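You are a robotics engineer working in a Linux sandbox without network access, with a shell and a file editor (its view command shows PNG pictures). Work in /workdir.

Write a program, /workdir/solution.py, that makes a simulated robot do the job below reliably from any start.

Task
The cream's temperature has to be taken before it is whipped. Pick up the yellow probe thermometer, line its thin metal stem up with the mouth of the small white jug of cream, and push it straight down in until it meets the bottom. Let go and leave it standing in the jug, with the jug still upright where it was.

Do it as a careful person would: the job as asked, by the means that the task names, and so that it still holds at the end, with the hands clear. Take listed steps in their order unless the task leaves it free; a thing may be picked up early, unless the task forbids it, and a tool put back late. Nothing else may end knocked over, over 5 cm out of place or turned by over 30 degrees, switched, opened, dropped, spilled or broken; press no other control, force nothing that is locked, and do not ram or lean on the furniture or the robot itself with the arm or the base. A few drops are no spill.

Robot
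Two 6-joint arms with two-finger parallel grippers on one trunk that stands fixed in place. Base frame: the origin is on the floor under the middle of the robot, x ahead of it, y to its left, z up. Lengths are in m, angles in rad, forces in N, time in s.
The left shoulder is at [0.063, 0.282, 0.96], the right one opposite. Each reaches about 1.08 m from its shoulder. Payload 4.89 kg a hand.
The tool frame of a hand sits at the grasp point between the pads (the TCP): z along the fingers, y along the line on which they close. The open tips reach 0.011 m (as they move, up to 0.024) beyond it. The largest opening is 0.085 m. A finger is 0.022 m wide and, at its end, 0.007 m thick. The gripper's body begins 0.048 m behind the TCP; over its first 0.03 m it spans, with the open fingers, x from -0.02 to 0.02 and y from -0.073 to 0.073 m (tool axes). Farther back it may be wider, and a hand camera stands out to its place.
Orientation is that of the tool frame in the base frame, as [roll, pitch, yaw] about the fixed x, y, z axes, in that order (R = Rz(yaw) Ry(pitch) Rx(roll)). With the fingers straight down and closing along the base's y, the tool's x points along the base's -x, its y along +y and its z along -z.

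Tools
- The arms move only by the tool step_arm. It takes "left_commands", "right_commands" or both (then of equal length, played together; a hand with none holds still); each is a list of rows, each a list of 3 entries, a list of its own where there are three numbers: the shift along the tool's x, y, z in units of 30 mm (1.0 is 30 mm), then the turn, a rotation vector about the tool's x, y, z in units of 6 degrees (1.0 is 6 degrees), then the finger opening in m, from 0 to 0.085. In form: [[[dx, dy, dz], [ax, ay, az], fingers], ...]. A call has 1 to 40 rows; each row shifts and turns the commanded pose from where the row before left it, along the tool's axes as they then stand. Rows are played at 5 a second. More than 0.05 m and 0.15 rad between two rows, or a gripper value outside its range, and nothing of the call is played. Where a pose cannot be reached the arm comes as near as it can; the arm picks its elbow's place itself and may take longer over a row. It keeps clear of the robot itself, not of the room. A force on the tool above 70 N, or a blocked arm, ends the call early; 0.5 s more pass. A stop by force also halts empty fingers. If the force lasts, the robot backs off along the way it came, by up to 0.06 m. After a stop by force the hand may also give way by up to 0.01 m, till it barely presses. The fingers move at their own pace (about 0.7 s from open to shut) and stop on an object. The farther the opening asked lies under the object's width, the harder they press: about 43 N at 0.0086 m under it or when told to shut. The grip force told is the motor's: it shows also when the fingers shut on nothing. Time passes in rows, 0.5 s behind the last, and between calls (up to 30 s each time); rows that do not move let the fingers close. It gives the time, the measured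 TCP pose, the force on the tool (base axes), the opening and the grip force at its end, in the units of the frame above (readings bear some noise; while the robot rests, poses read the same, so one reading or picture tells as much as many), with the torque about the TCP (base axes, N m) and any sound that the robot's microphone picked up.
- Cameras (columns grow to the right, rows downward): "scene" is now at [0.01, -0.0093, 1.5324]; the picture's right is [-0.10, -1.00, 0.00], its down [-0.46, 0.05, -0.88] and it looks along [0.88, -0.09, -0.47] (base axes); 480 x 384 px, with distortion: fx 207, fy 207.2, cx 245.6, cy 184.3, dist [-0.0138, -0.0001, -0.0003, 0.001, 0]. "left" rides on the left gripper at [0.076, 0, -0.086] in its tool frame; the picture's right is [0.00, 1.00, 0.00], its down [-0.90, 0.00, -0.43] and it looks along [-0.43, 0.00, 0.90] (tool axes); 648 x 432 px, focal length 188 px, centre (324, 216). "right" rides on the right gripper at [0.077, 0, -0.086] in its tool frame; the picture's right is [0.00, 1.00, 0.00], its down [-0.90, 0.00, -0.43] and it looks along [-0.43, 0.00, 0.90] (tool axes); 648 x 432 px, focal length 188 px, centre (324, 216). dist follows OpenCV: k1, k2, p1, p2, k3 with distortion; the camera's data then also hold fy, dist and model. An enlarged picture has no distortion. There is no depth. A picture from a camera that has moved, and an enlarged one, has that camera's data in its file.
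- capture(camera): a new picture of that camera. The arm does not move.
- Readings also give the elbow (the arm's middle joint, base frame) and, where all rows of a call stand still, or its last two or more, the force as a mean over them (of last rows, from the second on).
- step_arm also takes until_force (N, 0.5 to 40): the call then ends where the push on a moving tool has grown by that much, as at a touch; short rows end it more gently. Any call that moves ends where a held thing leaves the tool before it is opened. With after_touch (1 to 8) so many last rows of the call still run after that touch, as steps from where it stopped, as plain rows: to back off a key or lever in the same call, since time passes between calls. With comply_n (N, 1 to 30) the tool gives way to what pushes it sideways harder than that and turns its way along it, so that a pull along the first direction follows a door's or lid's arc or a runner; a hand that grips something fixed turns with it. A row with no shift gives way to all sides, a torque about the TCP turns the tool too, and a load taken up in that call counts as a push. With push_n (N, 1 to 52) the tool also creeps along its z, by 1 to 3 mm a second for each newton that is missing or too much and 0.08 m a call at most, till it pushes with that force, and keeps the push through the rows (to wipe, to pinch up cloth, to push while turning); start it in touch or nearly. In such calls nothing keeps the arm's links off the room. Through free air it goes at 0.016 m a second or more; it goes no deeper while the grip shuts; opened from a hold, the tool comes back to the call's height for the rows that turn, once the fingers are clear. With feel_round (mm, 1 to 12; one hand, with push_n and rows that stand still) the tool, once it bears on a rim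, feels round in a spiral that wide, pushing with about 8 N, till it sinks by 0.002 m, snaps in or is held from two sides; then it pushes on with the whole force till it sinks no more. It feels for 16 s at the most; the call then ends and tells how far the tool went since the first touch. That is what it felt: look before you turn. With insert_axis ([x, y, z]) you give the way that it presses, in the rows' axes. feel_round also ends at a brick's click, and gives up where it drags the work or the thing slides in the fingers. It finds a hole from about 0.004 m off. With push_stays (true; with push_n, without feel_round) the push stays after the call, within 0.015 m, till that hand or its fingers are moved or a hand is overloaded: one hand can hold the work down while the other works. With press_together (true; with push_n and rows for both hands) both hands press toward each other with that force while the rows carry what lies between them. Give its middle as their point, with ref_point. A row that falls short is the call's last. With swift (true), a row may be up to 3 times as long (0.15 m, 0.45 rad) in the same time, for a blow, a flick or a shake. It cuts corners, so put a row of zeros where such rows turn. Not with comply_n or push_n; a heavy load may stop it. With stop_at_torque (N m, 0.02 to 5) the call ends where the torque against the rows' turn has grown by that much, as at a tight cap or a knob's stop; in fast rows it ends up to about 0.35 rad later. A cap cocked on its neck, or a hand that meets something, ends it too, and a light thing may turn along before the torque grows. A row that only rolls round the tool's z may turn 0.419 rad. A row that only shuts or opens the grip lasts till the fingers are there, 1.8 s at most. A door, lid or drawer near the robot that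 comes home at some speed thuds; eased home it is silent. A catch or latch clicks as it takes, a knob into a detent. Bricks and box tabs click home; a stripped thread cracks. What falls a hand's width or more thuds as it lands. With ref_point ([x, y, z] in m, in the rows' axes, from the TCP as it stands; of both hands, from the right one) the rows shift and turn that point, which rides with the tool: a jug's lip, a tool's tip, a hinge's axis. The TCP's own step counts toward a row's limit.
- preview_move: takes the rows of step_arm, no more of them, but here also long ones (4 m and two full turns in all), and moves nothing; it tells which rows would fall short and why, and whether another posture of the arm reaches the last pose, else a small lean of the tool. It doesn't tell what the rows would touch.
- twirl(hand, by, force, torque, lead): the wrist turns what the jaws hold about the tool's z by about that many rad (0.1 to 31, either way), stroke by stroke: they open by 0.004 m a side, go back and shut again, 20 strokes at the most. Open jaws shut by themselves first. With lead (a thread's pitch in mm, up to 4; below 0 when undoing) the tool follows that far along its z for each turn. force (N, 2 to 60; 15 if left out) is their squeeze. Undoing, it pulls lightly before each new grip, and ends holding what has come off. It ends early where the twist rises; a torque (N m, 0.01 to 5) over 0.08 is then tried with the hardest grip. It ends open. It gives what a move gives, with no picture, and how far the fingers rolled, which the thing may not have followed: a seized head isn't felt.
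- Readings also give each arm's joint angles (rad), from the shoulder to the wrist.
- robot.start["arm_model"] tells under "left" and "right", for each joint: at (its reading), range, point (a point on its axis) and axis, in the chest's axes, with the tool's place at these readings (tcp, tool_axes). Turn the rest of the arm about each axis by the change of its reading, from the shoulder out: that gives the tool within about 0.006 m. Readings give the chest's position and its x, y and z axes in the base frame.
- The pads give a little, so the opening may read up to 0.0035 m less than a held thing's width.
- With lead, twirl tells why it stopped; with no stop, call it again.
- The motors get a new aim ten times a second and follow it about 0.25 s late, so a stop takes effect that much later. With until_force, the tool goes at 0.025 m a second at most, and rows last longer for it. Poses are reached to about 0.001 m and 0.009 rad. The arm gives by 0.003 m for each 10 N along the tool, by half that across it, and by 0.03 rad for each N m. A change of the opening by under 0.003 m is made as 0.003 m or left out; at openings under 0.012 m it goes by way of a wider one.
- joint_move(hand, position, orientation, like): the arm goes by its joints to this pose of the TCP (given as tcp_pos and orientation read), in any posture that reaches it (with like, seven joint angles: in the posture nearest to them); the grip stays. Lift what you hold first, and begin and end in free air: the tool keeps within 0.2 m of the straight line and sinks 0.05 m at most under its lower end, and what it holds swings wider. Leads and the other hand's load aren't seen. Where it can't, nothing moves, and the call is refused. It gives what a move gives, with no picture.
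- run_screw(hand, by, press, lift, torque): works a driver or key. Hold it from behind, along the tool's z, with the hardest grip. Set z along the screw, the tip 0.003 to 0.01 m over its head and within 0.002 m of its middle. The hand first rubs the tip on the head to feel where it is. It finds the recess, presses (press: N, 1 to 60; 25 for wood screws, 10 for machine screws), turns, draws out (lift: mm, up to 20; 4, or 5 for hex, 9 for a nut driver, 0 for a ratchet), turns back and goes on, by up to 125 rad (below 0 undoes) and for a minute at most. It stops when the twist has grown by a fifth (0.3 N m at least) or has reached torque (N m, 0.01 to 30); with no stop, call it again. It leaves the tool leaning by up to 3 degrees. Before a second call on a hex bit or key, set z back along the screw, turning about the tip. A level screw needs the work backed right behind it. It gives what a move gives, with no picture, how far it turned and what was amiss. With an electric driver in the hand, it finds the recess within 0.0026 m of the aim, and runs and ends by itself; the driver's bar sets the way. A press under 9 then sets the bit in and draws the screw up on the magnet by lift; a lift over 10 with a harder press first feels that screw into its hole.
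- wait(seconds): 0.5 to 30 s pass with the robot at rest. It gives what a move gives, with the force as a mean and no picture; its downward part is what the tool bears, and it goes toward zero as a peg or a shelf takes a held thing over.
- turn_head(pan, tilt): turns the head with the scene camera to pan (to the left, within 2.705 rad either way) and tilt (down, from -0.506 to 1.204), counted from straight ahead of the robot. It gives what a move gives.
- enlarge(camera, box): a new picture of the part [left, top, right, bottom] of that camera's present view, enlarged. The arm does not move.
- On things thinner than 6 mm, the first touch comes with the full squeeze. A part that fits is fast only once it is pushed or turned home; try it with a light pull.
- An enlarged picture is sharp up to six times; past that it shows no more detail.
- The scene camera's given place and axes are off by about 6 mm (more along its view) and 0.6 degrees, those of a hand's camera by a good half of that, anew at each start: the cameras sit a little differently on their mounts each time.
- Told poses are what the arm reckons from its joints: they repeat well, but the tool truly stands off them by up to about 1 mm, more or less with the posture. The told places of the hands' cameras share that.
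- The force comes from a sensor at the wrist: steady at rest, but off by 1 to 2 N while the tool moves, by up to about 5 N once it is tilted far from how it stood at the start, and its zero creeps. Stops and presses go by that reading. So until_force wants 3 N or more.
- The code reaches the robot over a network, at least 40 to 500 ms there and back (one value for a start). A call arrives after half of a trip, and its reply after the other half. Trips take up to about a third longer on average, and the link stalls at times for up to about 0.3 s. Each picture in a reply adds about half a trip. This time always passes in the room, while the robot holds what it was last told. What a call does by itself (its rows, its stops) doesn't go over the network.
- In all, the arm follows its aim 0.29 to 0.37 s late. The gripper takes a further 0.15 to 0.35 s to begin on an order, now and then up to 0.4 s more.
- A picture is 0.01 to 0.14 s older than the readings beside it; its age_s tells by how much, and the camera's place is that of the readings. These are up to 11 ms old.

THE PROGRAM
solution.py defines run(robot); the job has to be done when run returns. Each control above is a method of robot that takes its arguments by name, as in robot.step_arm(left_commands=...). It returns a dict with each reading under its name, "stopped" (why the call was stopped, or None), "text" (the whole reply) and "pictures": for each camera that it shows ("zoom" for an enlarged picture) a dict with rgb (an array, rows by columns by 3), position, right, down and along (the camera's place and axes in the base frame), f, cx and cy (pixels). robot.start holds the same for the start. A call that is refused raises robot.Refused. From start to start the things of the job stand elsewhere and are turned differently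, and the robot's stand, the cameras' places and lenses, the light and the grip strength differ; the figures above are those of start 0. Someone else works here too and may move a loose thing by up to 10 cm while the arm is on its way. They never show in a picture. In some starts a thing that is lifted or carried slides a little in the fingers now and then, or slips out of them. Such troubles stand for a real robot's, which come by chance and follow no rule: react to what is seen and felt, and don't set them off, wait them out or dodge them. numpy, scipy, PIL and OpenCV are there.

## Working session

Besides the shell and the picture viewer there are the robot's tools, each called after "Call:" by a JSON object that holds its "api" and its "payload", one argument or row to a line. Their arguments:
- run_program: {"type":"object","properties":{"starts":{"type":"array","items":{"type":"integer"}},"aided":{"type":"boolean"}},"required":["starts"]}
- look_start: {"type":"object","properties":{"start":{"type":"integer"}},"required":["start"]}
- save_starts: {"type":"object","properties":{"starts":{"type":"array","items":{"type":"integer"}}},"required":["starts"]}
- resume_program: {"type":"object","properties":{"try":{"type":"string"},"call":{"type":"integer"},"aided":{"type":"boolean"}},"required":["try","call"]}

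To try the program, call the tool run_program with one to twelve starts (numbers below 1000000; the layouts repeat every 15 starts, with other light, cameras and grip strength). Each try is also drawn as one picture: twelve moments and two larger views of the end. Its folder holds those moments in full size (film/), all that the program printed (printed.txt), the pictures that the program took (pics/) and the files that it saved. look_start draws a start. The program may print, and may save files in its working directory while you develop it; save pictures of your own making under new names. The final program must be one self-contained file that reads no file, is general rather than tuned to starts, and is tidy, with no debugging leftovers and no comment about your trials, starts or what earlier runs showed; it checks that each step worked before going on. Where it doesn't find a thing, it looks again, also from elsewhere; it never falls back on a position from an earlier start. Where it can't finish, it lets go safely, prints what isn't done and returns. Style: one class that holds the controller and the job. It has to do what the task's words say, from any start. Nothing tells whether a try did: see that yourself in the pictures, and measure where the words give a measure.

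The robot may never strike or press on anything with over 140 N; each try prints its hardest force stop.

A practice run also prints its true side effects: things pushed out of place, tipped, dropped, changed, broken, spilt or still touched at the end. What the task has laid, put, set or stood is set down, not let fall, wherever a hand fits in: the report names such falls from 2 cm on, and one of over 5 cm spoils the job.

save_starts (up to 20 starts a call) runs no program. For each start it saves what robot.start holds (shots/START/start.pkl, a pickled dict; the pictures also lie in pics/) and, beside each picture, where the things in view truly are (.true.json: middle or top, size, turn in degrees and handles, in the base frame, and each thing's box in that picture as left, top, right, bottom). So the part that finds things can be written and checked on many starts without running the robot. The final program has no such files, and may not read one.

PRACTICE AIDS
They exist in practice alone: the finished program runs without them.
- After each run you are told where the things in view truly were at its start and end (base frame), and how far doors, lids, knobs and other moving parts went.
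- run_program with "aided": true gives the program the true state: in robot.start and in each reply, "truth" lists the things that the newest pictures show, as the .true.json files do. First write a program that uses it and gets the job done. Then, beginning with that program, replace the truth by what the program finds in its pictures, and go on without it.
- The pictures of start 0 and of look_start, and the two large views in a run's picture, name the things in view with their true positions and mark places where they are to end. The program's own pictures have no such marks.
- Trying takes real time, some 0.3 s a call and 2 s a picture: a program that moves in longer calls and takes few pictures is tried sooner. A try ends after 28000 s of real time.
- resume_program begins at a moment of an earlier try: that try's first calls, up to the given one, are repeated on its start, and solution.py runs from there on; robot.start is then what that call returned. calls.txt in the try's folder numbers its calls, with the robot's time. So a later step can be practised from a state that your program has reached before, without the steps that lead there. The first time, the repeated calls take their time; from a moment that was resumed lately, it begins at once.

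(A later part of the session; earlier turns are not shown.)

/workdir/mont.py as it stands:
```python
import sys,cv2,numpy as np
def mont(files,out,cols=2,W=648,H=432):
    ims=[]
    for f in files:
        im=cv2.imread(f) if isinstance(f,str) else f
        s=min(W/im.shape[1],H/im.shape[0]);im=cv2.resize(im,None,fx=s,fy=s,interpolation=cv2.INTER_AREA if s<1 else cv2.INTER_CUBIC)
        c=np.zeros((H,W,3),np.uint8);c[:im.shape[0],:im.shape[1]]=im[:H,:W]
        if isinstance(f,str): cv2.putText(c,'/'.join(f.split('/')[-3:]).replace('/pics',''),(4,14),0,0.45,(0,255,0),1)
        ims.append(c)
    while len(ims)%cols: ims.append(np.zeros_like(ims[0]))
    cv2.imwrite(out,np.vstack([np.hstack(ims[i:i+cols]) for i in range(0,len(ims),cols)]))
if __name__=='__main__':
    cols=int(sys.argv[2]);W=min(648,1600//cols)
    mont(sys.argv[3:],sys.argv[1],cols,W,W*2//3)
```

View /workdir/runs/019_start0/film.png

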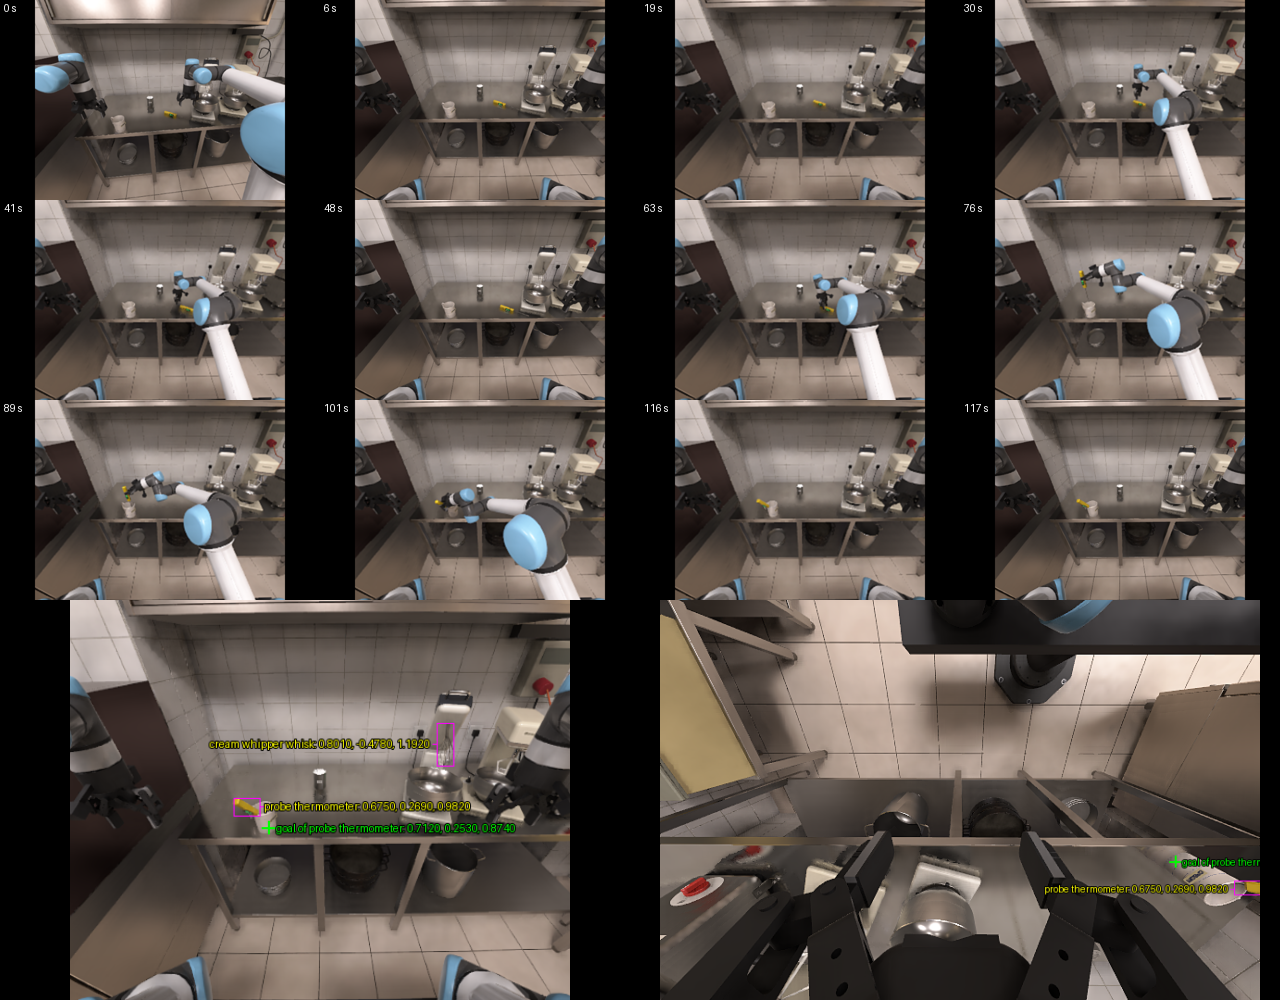

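```bash
cd /workdir && ls runs/019_start0/pics | grep png | tr '\n' ' '; cat runs/019_start0/calls.txt | head -20; cat runs/019_start0/pics/$(ls runs/019_start0/pics | grep json | tail -8 | head -1)
```

```text
000_left.png 000_right.png 000_scene.png 005_scene.png 006_zoom.png 007_zoom.png 008_zoom.png 009_zoom.png 012_zoom.png 017_zoom.png 019_zoom.png 032_scene.png 033_zoom.png 034_zoom.png 035_zoom.png 036_zoom.png 039_zoom.png 041_zoom.png 049_zoom.png 051_zoom.png 052_zoom.png 055_zoom.png 056_zoom.png 058_zoom.png 059_zoom.png 061_zoom.png 063_zoom.png 065_zoom.png 066_zoom.png 070_zoom.png 084_scene.png 085_zoom.png 086_zoom.png 087_zoom.png 088_zoom.png 1 1.2 s turn_head
2 3.1 s step_arm
3 6.1 s step_arm
4 6.2 s capture
5 6.3 s enlarge
6 6.5 s enlarge
7 6.6 s enlarge
8 6.8 s enlarge
9 13.4 s step_arm
10 13.5 s enlarge
11 19.1 s step_arm
12 24.7 s step_arm
13 24.8 s enlarge
14 28.6 s step_arm
15 28.7 s enlarge
16 29.9 s step_arm
17 32.9 s step_arm
18 35.1 s step_arm
19 36.2 s step_arm
20 38.6 s step_arm
{"position": [0.6875, 0.1463, 1.1997], "right": [-0.9917, 0.128, -0.004], "down": [0.0042, 0.0642, 0.9979], "along": [0.1279, 0.9897, -0.0642], "f": 208.6, "cx": 324.6, "cy": 216.6, "age_s": 0.046}
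```

```bash
cd /workdir && P=runs/019_start0/pics; python3 mont.py m.png 2 $P/041_zoom.png $P/049_zoom.png $P/051_zoom.png $P/055_zoom.png $P/061_zoom.png $P/070_zoom.png
```

```text
(no output)
```

View /workdir/m.png

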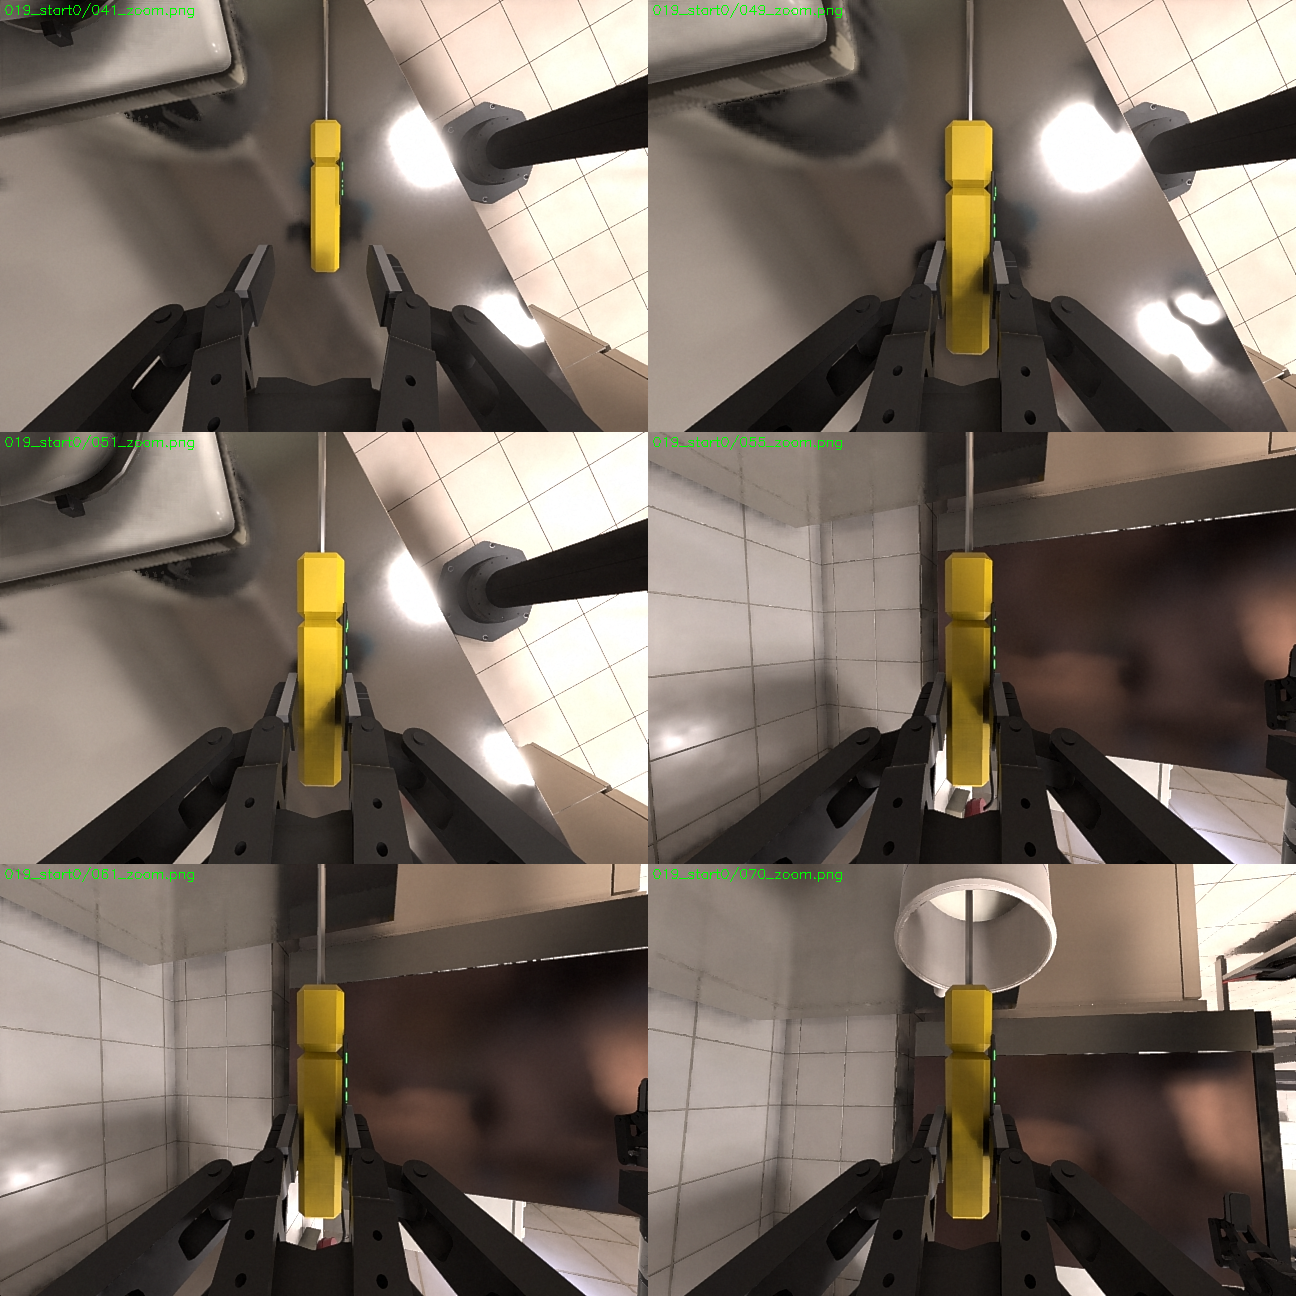

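```bash
cd /workdir && cut -c1-200 runs/019_start4/printed.txt | grep -v "enlarge {'camera': 'scene'" | head -50;  cut -c1-200 runs/019_start10/printed.txt | grep -v "enlarge {'camera': 'scene'" | sed -n 14,50p; ls runs/019_start4/pics runs/019_start10/pics | grep png | tr '\n' ' '
```

```text
#1 turn_head {'pan': 0.0, 'tilt': 0.58} TH [0.857, 0.043, 0.882] yaw 108.0 tilt 0 ft [0.87, 0.894] ; JUG [0.799, 0.291, 0.874]
#2 t=4.1 left 11 rows -> [0.3796 0.4303 1.1998] F[ 0.6 -0.1  0.2] op 0.0852 
#3 t=7.0 right 11 rows -> [ 0.3802 -0.4295  1.2003] F[-0.6  0.6 -0.2] op 0.0852 
> survey ()
  #4 capture {'camera': 'scene'} TH [0.857, 0.043, 0.882] yaw 108.0 tilt 0 ft [0.87, 0.894] ; JUG [0.799, 0.291, 0.874]
  < find_rim ((0.0430, 0.1100), [0.93 0.1  0.98]) = ([0.7864 0.298  0.98  ], 0.8988)  
  < find_rim ((0.0340, 0.0950), [0.95  0.05  0.965]) = ([0.9784 0.0781 0.965 ], 0.9144) (0.7s) 
  < find_rim ((0.1150, 0.1670), [ 0.9   -0.45   1.037]) = ([ 0.7773 -0.4796  1.037 ], 0.4378)  
  < find_lying  = (P[0.8604 -0.0076 0.8820|x -0.297 0.955 0.000|z 0.00 0.00 1.00], 0.6154)  
  < find_leaning  = (P[0.7716 0.1753 1.0386|x 0.109 0.534 -0.839|z -0.71 0.63 0.31], 0.0000)  
  < stem_sign  = 0.8405  
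< survey  = pic (1.8s) 
> measure_jug (pic)
  #9 t=14.2 left 20 rows -> [0.8257 0.2911 1.1202] F[-0.6  0.3  0.2] op 0.0852 
  < travel (left, P[0.8258 0.2914 1.1200|x -0.986 0.166 -0.000|z 0.00 -0.00 -1.00]) = True  
  #10 enlarge {'camera': 'left', 'box': [92, 0, 521, 285]} TH [0.857, 0.043, 0.882] yaw 108.0 tilt 0 ft [0.87, 0.894] ; JUG [0.799, 0.291, 0.874]
  < find_rim ((0.0430, 0.1100), [0.7864 0.298  0.98  ]) = ([0.7991 0.292  0.98  ], 0.7952)  
  < find_rim ((0.0340, 0.0950), [0.95  0.05  0.965]) = ([0.9945 0.0687 0.965 ], 0.9351) (0.7s) 
  < find_rim ((0.1150, 0.1670), [ 0.9   -0.45   1.037]) = ([ 0.782  -0.4918  1.037 ], 0.6407)  
< measure_jug  = None (1.4s) 
> measure_probe ()
  #11 t=18.9 left 13 rows -> [ 0.8641 -0.0085  1.0278] F[-0.6 -0.2  1.4] op 0.0852 
  < travel (left, P[0.8625 -0.0087 1.0276|x -0.852 0.455 -0.259|z 0.23 -0.12 -0.97]) = True  
  #12 enlarge {'camera': 'left', 'box': [41, 0, 625, 388]} TH [0.857, 0.043, 0.882] yaw 108.0 tilt 0 ft [0.87, 0.894] ; JUG [0.799, 0.291, 0.874]
  < find_lying  = (P[0.8767 -0.0207 0.8820|x -0.354 0.935 0.000|z 0.00 0.00 1.00], 0.8784)  
  < find_leaning  = (P[0.8725 0.2897 1.0386|x -0.544 0.016 -0.839|z 0.84 -0.02 -0.54], 0.0000)  
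  < stem_sign  = 1.4994  
< measure_probe  = None  
< plan_grasp  = (left, P[0.0113 0.0000 0.0128|x 0.940 0.000 -0.342|z -0.34 0.00 -0.94], False)  
> pick_up (left, P[0.0113 0.0000 0.0128|x 0.940 0.000 -0.342|z -0.34 0.00 -0.94])
  #13 t=22.7 left 10 rows -> [ 0.8711 -0.0041  0.9636] F[-0.2 -0.2 -0.1] op 0.0553 
  < travel (left, P[0.8704 -0.0041 0.9636|x -0.333 0.879 -0.342|z 0.12 -0.32 -0.94]) = True  
  #14 enlarge {'camera': 'left', 'box': [32, 21, 615, 410]} TH [0.857, 0.043, 0.882] yaw 108.0 tilt 0 ft [0.87, 0.894] ; JUG [0.799, 0.291, 0.874]
  < find_lying  = (P[0.8786 -0.0214 0.8820|x -0.309 0.951 0.000|z 0.00 0.00 1.00], 0.9651)  
  < find_leaning  = (P[0.8037 0.2125 1.0386|x -0.041 0.543 -0.839|z 0.79 -0.49 -0.36], 0.0000)  
  < stem_sign  = 1.4101  
  #15 t=24.0 left 1 rows -> [ 0.8733 -0.0079  0.954 ] F[-0.5 -0.4  0. ] op 0.0553 
  #16 t=26.9 left 10 rows -> [ 0.8806 -0.0258  0.9015] F[-0.5 -0.1  0.3] op 0.0553 
  #17 t=29.0 left 10 rows -> [ 0.881  -0.0266  0.8927] F[-0.3 -0.5  0.9] op 0.0553 STOP stopped in row 8 (left hand): the force on the tool changed by as much as was asked; the c
  #18 t=30.1 left 2 rows -> [ 0.8812 -0.0269  0.8977] F[-0.3 -1.   0.1] op 0.0553 
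  < feel_counter  = True  
  #19 t=32.4 left 3 rows -> [ 0.8801 -0.0268  0.898 ] F[-0.2 -0.5  0.1] op 0.0000 
  #20 t=34.5 left 3 rows -> [ 0.88   -0.0268  0.898 ] F[-0.3 -0.6  0.2] op 0.0553 
  #21 t=35.9 left 4 rows -> [ 0.8736 -0.0046  0.9637] F[-0.6 -0.9  0.1] op 0.0553 
< pick_up  = False  
> survey ()
  #22 t=42.8 left 29 rows -> [0.3805 0.4293 1.2035] F[ 0.3 -0.5 -0.3] op 0.0852 
  < travel (left, P[0.3800 0.4300 1.2000|x -1.000 0.000 0.000|z -0.00 -0.00 -1.00]) = True  
  #23 capture {'camera': 'scene'} TH [0.913, 0.045, 0.882] yaw 111.0 tilt 0 ft [0.87, 0.894] ; JUG [0.799, 0.291, 0.874]
  < find_rim ((0.0430, 0.1100), [0.93 0.1  0.98]) = ([0.7987 0.2934 0.98  ], 0.8906)  
  #9 t=15.5 left 25 rows -> [0.8507 0.0798 1.1261] F[ 0.8 -0.2  0. ] op 0.0851 
  < travel (left, P[0.8512 0.0797 1.1256|x -0.887 0.382 -0.259|z 0.24 -0.10 -0.97]) = True  
  #10 enlarge {'camera': 'left', 'box': [67, 0, 545, 318]} TH [0.772, -0.211, 0.882] yaw -14.0 tilt 0 ft [0.87, 0.894] ; JUG [0.867, 0.072, 0.874]
  < find_rim ((0.0430, 0.1100), [0.849  0.0807 0.98  ]) = ([0.8693 0.0725 0.98  ], 0.8238)  
  < find_rim ((0.0340, 0.0950), [0.95  0.05  0.965]) = ([ 1.0568 -0.24    0.965 ], 0.7761)  
  < find_rim ((0.1150, 0.1670), [ 0.9   -0.45   1.037]) = ([ 0.8486 -0.501   1.037 ], 0.6572)  
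< measure_jug  = None (1.2s) 
> measure_probe ()
  #11 t=22.7 left 24 rows -> [0.3808 0.4313 1.2005] F[ 0.2 -0.5 -0.1] op 0.0851 
  < travel (left, P[0.3800 0.4300 1.2000|x -1.000 0.000 0.000|z -0.00 -0.00 -1.00]) = True  
  #12 t=27.8 right 20 rows -> [ 0.7367 -0.174   1.0222] F[ 0.  -0.9  1.5] op 0.0851 
  < travel (right, P[0.7373 -0.1742 1.0220|x -0.940 -0.341 -0.000|z 0.00 0.00 -1.00]) = True  
  #13 enlarge {'camera': 'right', 'box': [117, 0, 608, 327]} TH [0.772, -0.211, 0.882] yaw -14.0 tilt 0 ft [0.87, 0.894] ; JUG [0.867, 0.072, 0.874]
  < find_lying  = (P[0.7097 -0.1960 0.8820|x -0.970 0.243 0.000|z 0.00 0.00 1.00], 0.9482)  
  < find_leaning  = (P[0.9425 0.0725 1.0386|x -0.545 0.000 -0.839|z 0.84 0.03 -0.54], 0.0000)  
  < stem_sign  = -1.3482  
< measure_probe  = None (0.8s) 
< plan_grasp  = (left, P[0.0113 -0.0000 0.0210|x 0.940 -0.000 0.342|z 0.34 -0.00 -0.94], True)  
> pick_up (left, P[0.0113 -0.0000 0.0210|x 0.940 -0.000 0.342|z 0.34 -0.00 -0.94])
  #14 t=33.9 right 20 rows -> [ 0.3796 -0.4291  1.2   ] F[-0.5  0.3  0.6] op 0.0851 
  < travel (right, P[0.3800 -0.4300 1.2000|x -1.000 0.000 0.000|z -0.00 -0.00 -1.00]) = True  
  #15 t=43.0 left 40 rows -> [ 0.6695 -0.1857  0.9618] F[ 0.7  0.1 -0.3] op 0.0552 
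  < travel (left, P[0.6693 -0.1859 0.9636|x 0.911 -0.229 0.342|z 0.33 -0.08 -0.94]) = True  
  #16 enlarge {'camera': 'left', 'box': [32, 21, 615, 410]} TH [0.772, -0.211, 0.882] yaw -14.0 tilt 0 ft [0.87, 0.894] ; JUG [0.867, 0.072, 0.874]
  < find_lying  = (P[0.7039 -0.1954 0.8820|x -0.972 0.235 0.000|z 0.00 0.00 1.00], 0.9673)  
  < find_leaning  = (P[0.9405 0.0559 1.0386|x -0.530 0.124 -0.839|z 0.85 0.07 -0.53], 0.0000)  
  < stem_sign  = -1.2887  
  #17 t=44.4 left 1 rows -> [ 0.6667 -0.186   0.9542] F[ 1.  -0.4 -0.1] op 0.0552 
  #18 t=47.4 left 10 rows -> [ 0.6848 -0.1912  0.9015] F[ 1.  -0.4  0.1] op 0.0552 
  #19 t=49.7 left 10 rows -> [ 0.6859 -0.1918  0.8912] F[ 1.2 -0.3  0. ] op 0.0552 STOP stopped in row 8 (left hand): the force on the tool changed by as much as was asked; the c
  #20 t=50.9 left 2 rows -> [ 0.6872 -0.191   0.8965] F[ 1.2 -0.5 -0.3] op 0.0552 
  < feel_counter  = True  
  #21 t=52.9 left 3 rows -> [ 0.687  -0.1912  0.8962] F[ 1.  -0.3 -0.5] op 0.0240 
  #22 enlarge {'camera': 'left', 'box': [32, 21, 615, 410]} TH [0.773, -0.211, 0.882] yaw -13.0 tilt 0 ft [0.87, 0.894] ; JUG [0.867, 0.072, 0.874]
  < seen_grip  = P[0.0110 0.0012 0.0206|x 0.954 0.000 0.298|z 0.30 -0.00 -0.95]  
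  < learn_grip  = True  grip P[0.0115 0.0000 0.0192|x 0.941 0.000 0.339|z 0.34 0.00 -0.94]
  #23 t=55.3 left 6 rows -> [ 0.6872 -0.1904  0.9668] F[ 1.1 -0.4 -1.3] op 0.0240 
000_left.png 000_right.png 000_scene.png 005_scene.png 006_zoom.png 007_zoom.png 008_zoom.png 009_zoom.png 012_zoom.png 017_zoom.png 022_zoom.png 029_zoom.png 032_zoom.png 033_zoom.png 039_scene.png 040_zoom.png 041_zoom.png 042_zoom.png 043_zoom.png 046_zoom.png 051_zoom.png 058_zoom.png 064_scene.png 065_zoom.png 066_zoom.png 067_zoom.png 068_zoom.png 071_zoom.png 075_zoom.png 082_zoom.png 087_scene.png 088_zoom.png 089_zoom.png 090_zoom.png 091_zoom.png 093_zoom.png 097_zoom.png 104_zoom.png 109_scene.png 110_zoom.png 111_zoom.png 112_zoom.png 113_zoom.png 115_zoom.png 119_zoom.png 126_zoom.png 131_scene.png 132_zoom.png 133_zoom.png 134_zoom.png 135_zoom.png 137_zoom.png 141_zoom.png 148_zoom.png 153_scene.png 154_zoom.png 155_zoom.png 156_zoom.png 157_zoom.png 159_zoom.png 163_zoom.png 169_zoom.png 174_scene.png 175_zoom.png 176_zoom.png 177_zoom.png 178_zoom.png 180_zoom.png 184_zoom.png 190_zoom.png 195_scene.png 196_zoom.png 197_zoom.png 198_zoom.png 199_zoom.png 201_zoom.png 205_zoom.png 211_zoom.png 216_scene.png 217_zoom.png 218_zoom.png 219_zoom.png 220_zoom.png 222_zoom.png 225_zoom.png 232_zoom.png 000_left.png 000_right.png 000_scene.png 005_scene.png 006_zoom.png 007_zoom.png 008_zoom.png 009_zoom.png 012_zoom.png 014_zoom.png 017_zoom.png 029_scene.png 030_zoom.png 031_zoom.png 032_zoom.png 033_zoom.png 036_zoom.png 
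```

```bash
cd /workdir && cut -c1-200 runs/019_start10/printed.txt | grep -v "enlarge {'camera': 'scene'" | sed -n 50,85p; P=runs/019_start10/pics; Q=runs/019_start4/pics; python3 mont.py m.png 2 $Q/014_zoom.png $Q/036_zoom.png $P/029_zoom.png $P/032_zoom.png $P/058_zoom.png $P/232_zoom.png
```

```text
  #23 t=55.3 left 6 rows -> [ 0.6872 -0.1904  0.9668] F[ 1.1 -0.4 -1.3] op 0.0240 
  #24 enlarge {'camera': 'left', 'box': [32, 21, 615, 410]} TH [0.773, -0.21, 0.952] yaw -13.0 tilt 0 ft [0.94, 0.965] ; JUG [0.867, 0.072, 0.874]
  < seen_grip  = P[0.0112 0.0001 0.0191|x 0.944 -0.000 0.331|z 0.33 -0.00 -0.94]  
  < check_grip  = True  grip P[0.0115 0.0000 0.0192|x 0.941 0.000 0.339|z 0.34 0.00 -0.94]
< pick_up  = True (0.9s) 
> line_up ()
  < find_rim ((0.0430, 0.1100), [0.8693 0.0725 0.98  ]) = ([0.9581 0.0393 0.98  ], 0.3110)  
  #26 t=58.6 left 33 rows -> [ 0.7765 -0.1225  1.0154] F[ 1.6 -0.6 -0.6] op 0.0000 STOP stopped in row 9 (left hand): the held thing left the tool; the commanded pose is now the 
  < travel (left, P[0.8607 0.0838 1.2223|x -0.206 0.269 -0.941|z 0.57 -0.75 -0.34]) = False  
  #27 t=60.6 left 3 rows -> [ 0.7765 -0.1224  1.0156] F[ 1.5 -0.7 -0.6] op 0.0548 
  < check_grip  = False  grip None
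< line_up  = None  
> survey ()
  #28 t=68.6 left 35 rows -> [0.3803 0.4294 1.2013] F[ 0.7 -0.5 -0.2] op 0.0851 
  < travel (left, P[0.3800 0.4300 1.2000|x -1.000 0.000 0.000|z -0.00 -0.00 -1.00]) = True  
  #29 capture {'camera': 'scene'} TH [0.825, -0.17, 0.882] yaw 15.0 tilt 90 ft [0.87, 0.894] ; JUG [0.867, 0.072, 0.874]
  < find_rim ((0.0430, 0.1100), [0.93 0.1  0.98]) = ([0.8697 0.0716 0.98  ], 0.7724)  
  < find_rim ((0.0340, 0.0950), [0.95  0.05  0.965]) = ([ 1.0529 -0.2393  0.965 ], 0.7671)  
  < find_rim ((0.1150, 0.1670), [ 0.9   -0.45   1.037]) = ([ 0.8493 -0.5007  1.037 ], 0.6699)  
  < find_lying  = (P[0.7394 -0.1825 0.8820|x 0.972 0.235 0.000|z 0.00 0.00 1.00], 0.7379)  
  < find_leaning  = (P[0.7580 -0.1275 1.0386|x 0.310 0.448 -0.839|z -0.34 0.88 0.34], 0.0000)  
  < stem_sign  = 0.3591  
< survey  = pic (1.8s) 
> measure_probe ()
  #34 t=76.8 right 21 rows -> [ 0.7775 -0.1694  1.0216] F[-0.7 -0.1  1.3] op 0.0851 
  < travel (right, P[0.7772 -0.1694 1.0220|x -0.944 -0.330 -0.000|z 0.00 0.00 -1.00]) = True  
  #35 enlarge {'camera': 'right', 'box': [114, 0, 610, 330]} TH [0.825, -0.17, 0.882] yaw 15.0 tilt 90 ft [0.87, 0.894] ; JUG [0.867, 0.072, 0.874]
  < find_lying  = (P[0.7622 -0.1871 0.8820|x 0.966 0.259 0.000|z 0.00 0.00 1.00], 0.9405)  
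  < find_leaning  = (P[0.9429 0.0716 1.0386|x -0.545 0.000 -0.839|z 0.84 0.04 -0.54], 0.0000)  
  < stem_sign  = 1.0273  
< measure_probe  = None  
< plan_grasp  = (left, P[0.0104 -0.0000 0.0243|x 0.866 -0.000 0.500|z 0.50 -0.00 -0.87], True)  
> pick_up (left, P[0.0104 -0.0000 0.0243|x 0.866 -0.000 0.500|z 0.50 -0.00 -0.87])
  #36 t=82.8 right 21 rows -> [ 0.3798 -0.43    1.2001] F[-0.3  0.   0.8] op 0.0851 
  < travel (right, P[0.3800 -0.4300 1.2000|x -1.000 0.000 0.000|z -0.00 -0.00 -1.00]) = True  
  #37 t=91.3 left 37 rows -> [ 0.7098 -0.1996  0.9569] F[ 0.9  0.3 -0.4] op 0.0552 
```

View /workdir/m.png

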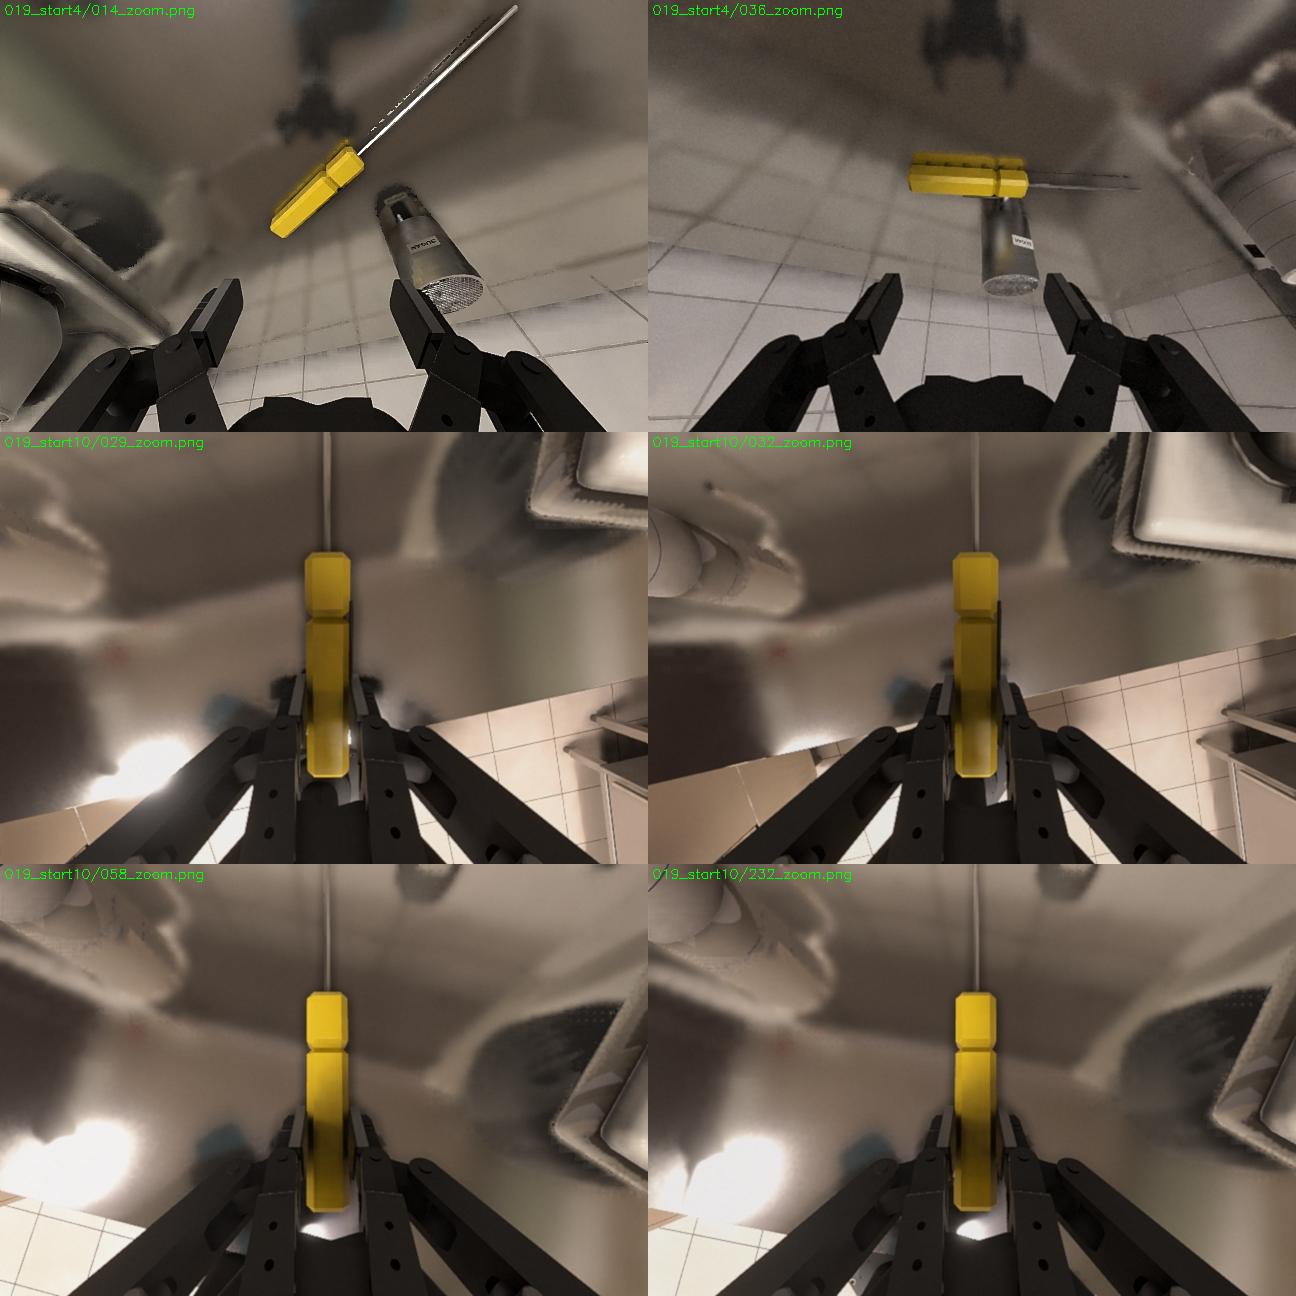

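```bash
cd /workdir && cat > ytest.py <<'EOF'
import cv2,numpy as np,sys
from mont import mont
fs=['runs/019_start4/pics/014_zoom.png','runs/019_start4/pics/036_zoom.png','runs/019_start10/pics/029_zoom.png','runs/019_start10/pics/058_zoom.png','runs/019_start0/pics/070_zoom.png','runs/019_start0/pics/008_zoom.png','runs/019_start0/pics/085_zoom.png','runs/019_start0/pics/012_zoom.png']
ims=[]
for f in fs:
    bgr=cv2.imread(f);rgb=cv2.GaussianBlur(bgr[...,::-1].astype(np.float32),(0,0),0.8)
    m=rgb.reshape(-1,3);ratio=np.median((m+10)/(m.mean(1,keepdims=True)+10),0);print(f,ratio)
    rgb=rgb/ratio
    r,g,b=np.moveaxis(rgb,-1,0)
    pur=(np.minimum(r,g)-b)/(rgb.max(2)+12)
    ims+= [bgr,cv2.applyColorMap(np.clip(pur*255,0,255).astype(np.uint8),cv2.COLORMAP_JET)]
mont(ims,'m.png',4,400,267)
EOF
python3 ytest.py
```

```text
runs/019_start4/pics/014_zoom.png [1.0910318 1.0053077 0.9003861]
runs/019_start4/pics/036_zoom.png [1.0832715 0.9947277 0.9209045]
runs/019_start10/pics/029_zoom.png [1.1327252  0.9923992  0.87405336]
runs/019_start10/pics/058_zoom.png [1.1224823  0.99461246 0.88386226]
runs/019_start0/pics/070_zoom.png [1.0957991 0.9882804 0.9147162]
runs/019_start0/pics/008_zoom.png [1.0854807  0.98883766 0.9253813 ]
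runs/019_start0/pics/085_zoom.png [1.0908902  0.98613995 0.9214455 ]
runs/019_start0/pics/012_zoom.png [1.1408147 0.9866189 0.8714793]
```

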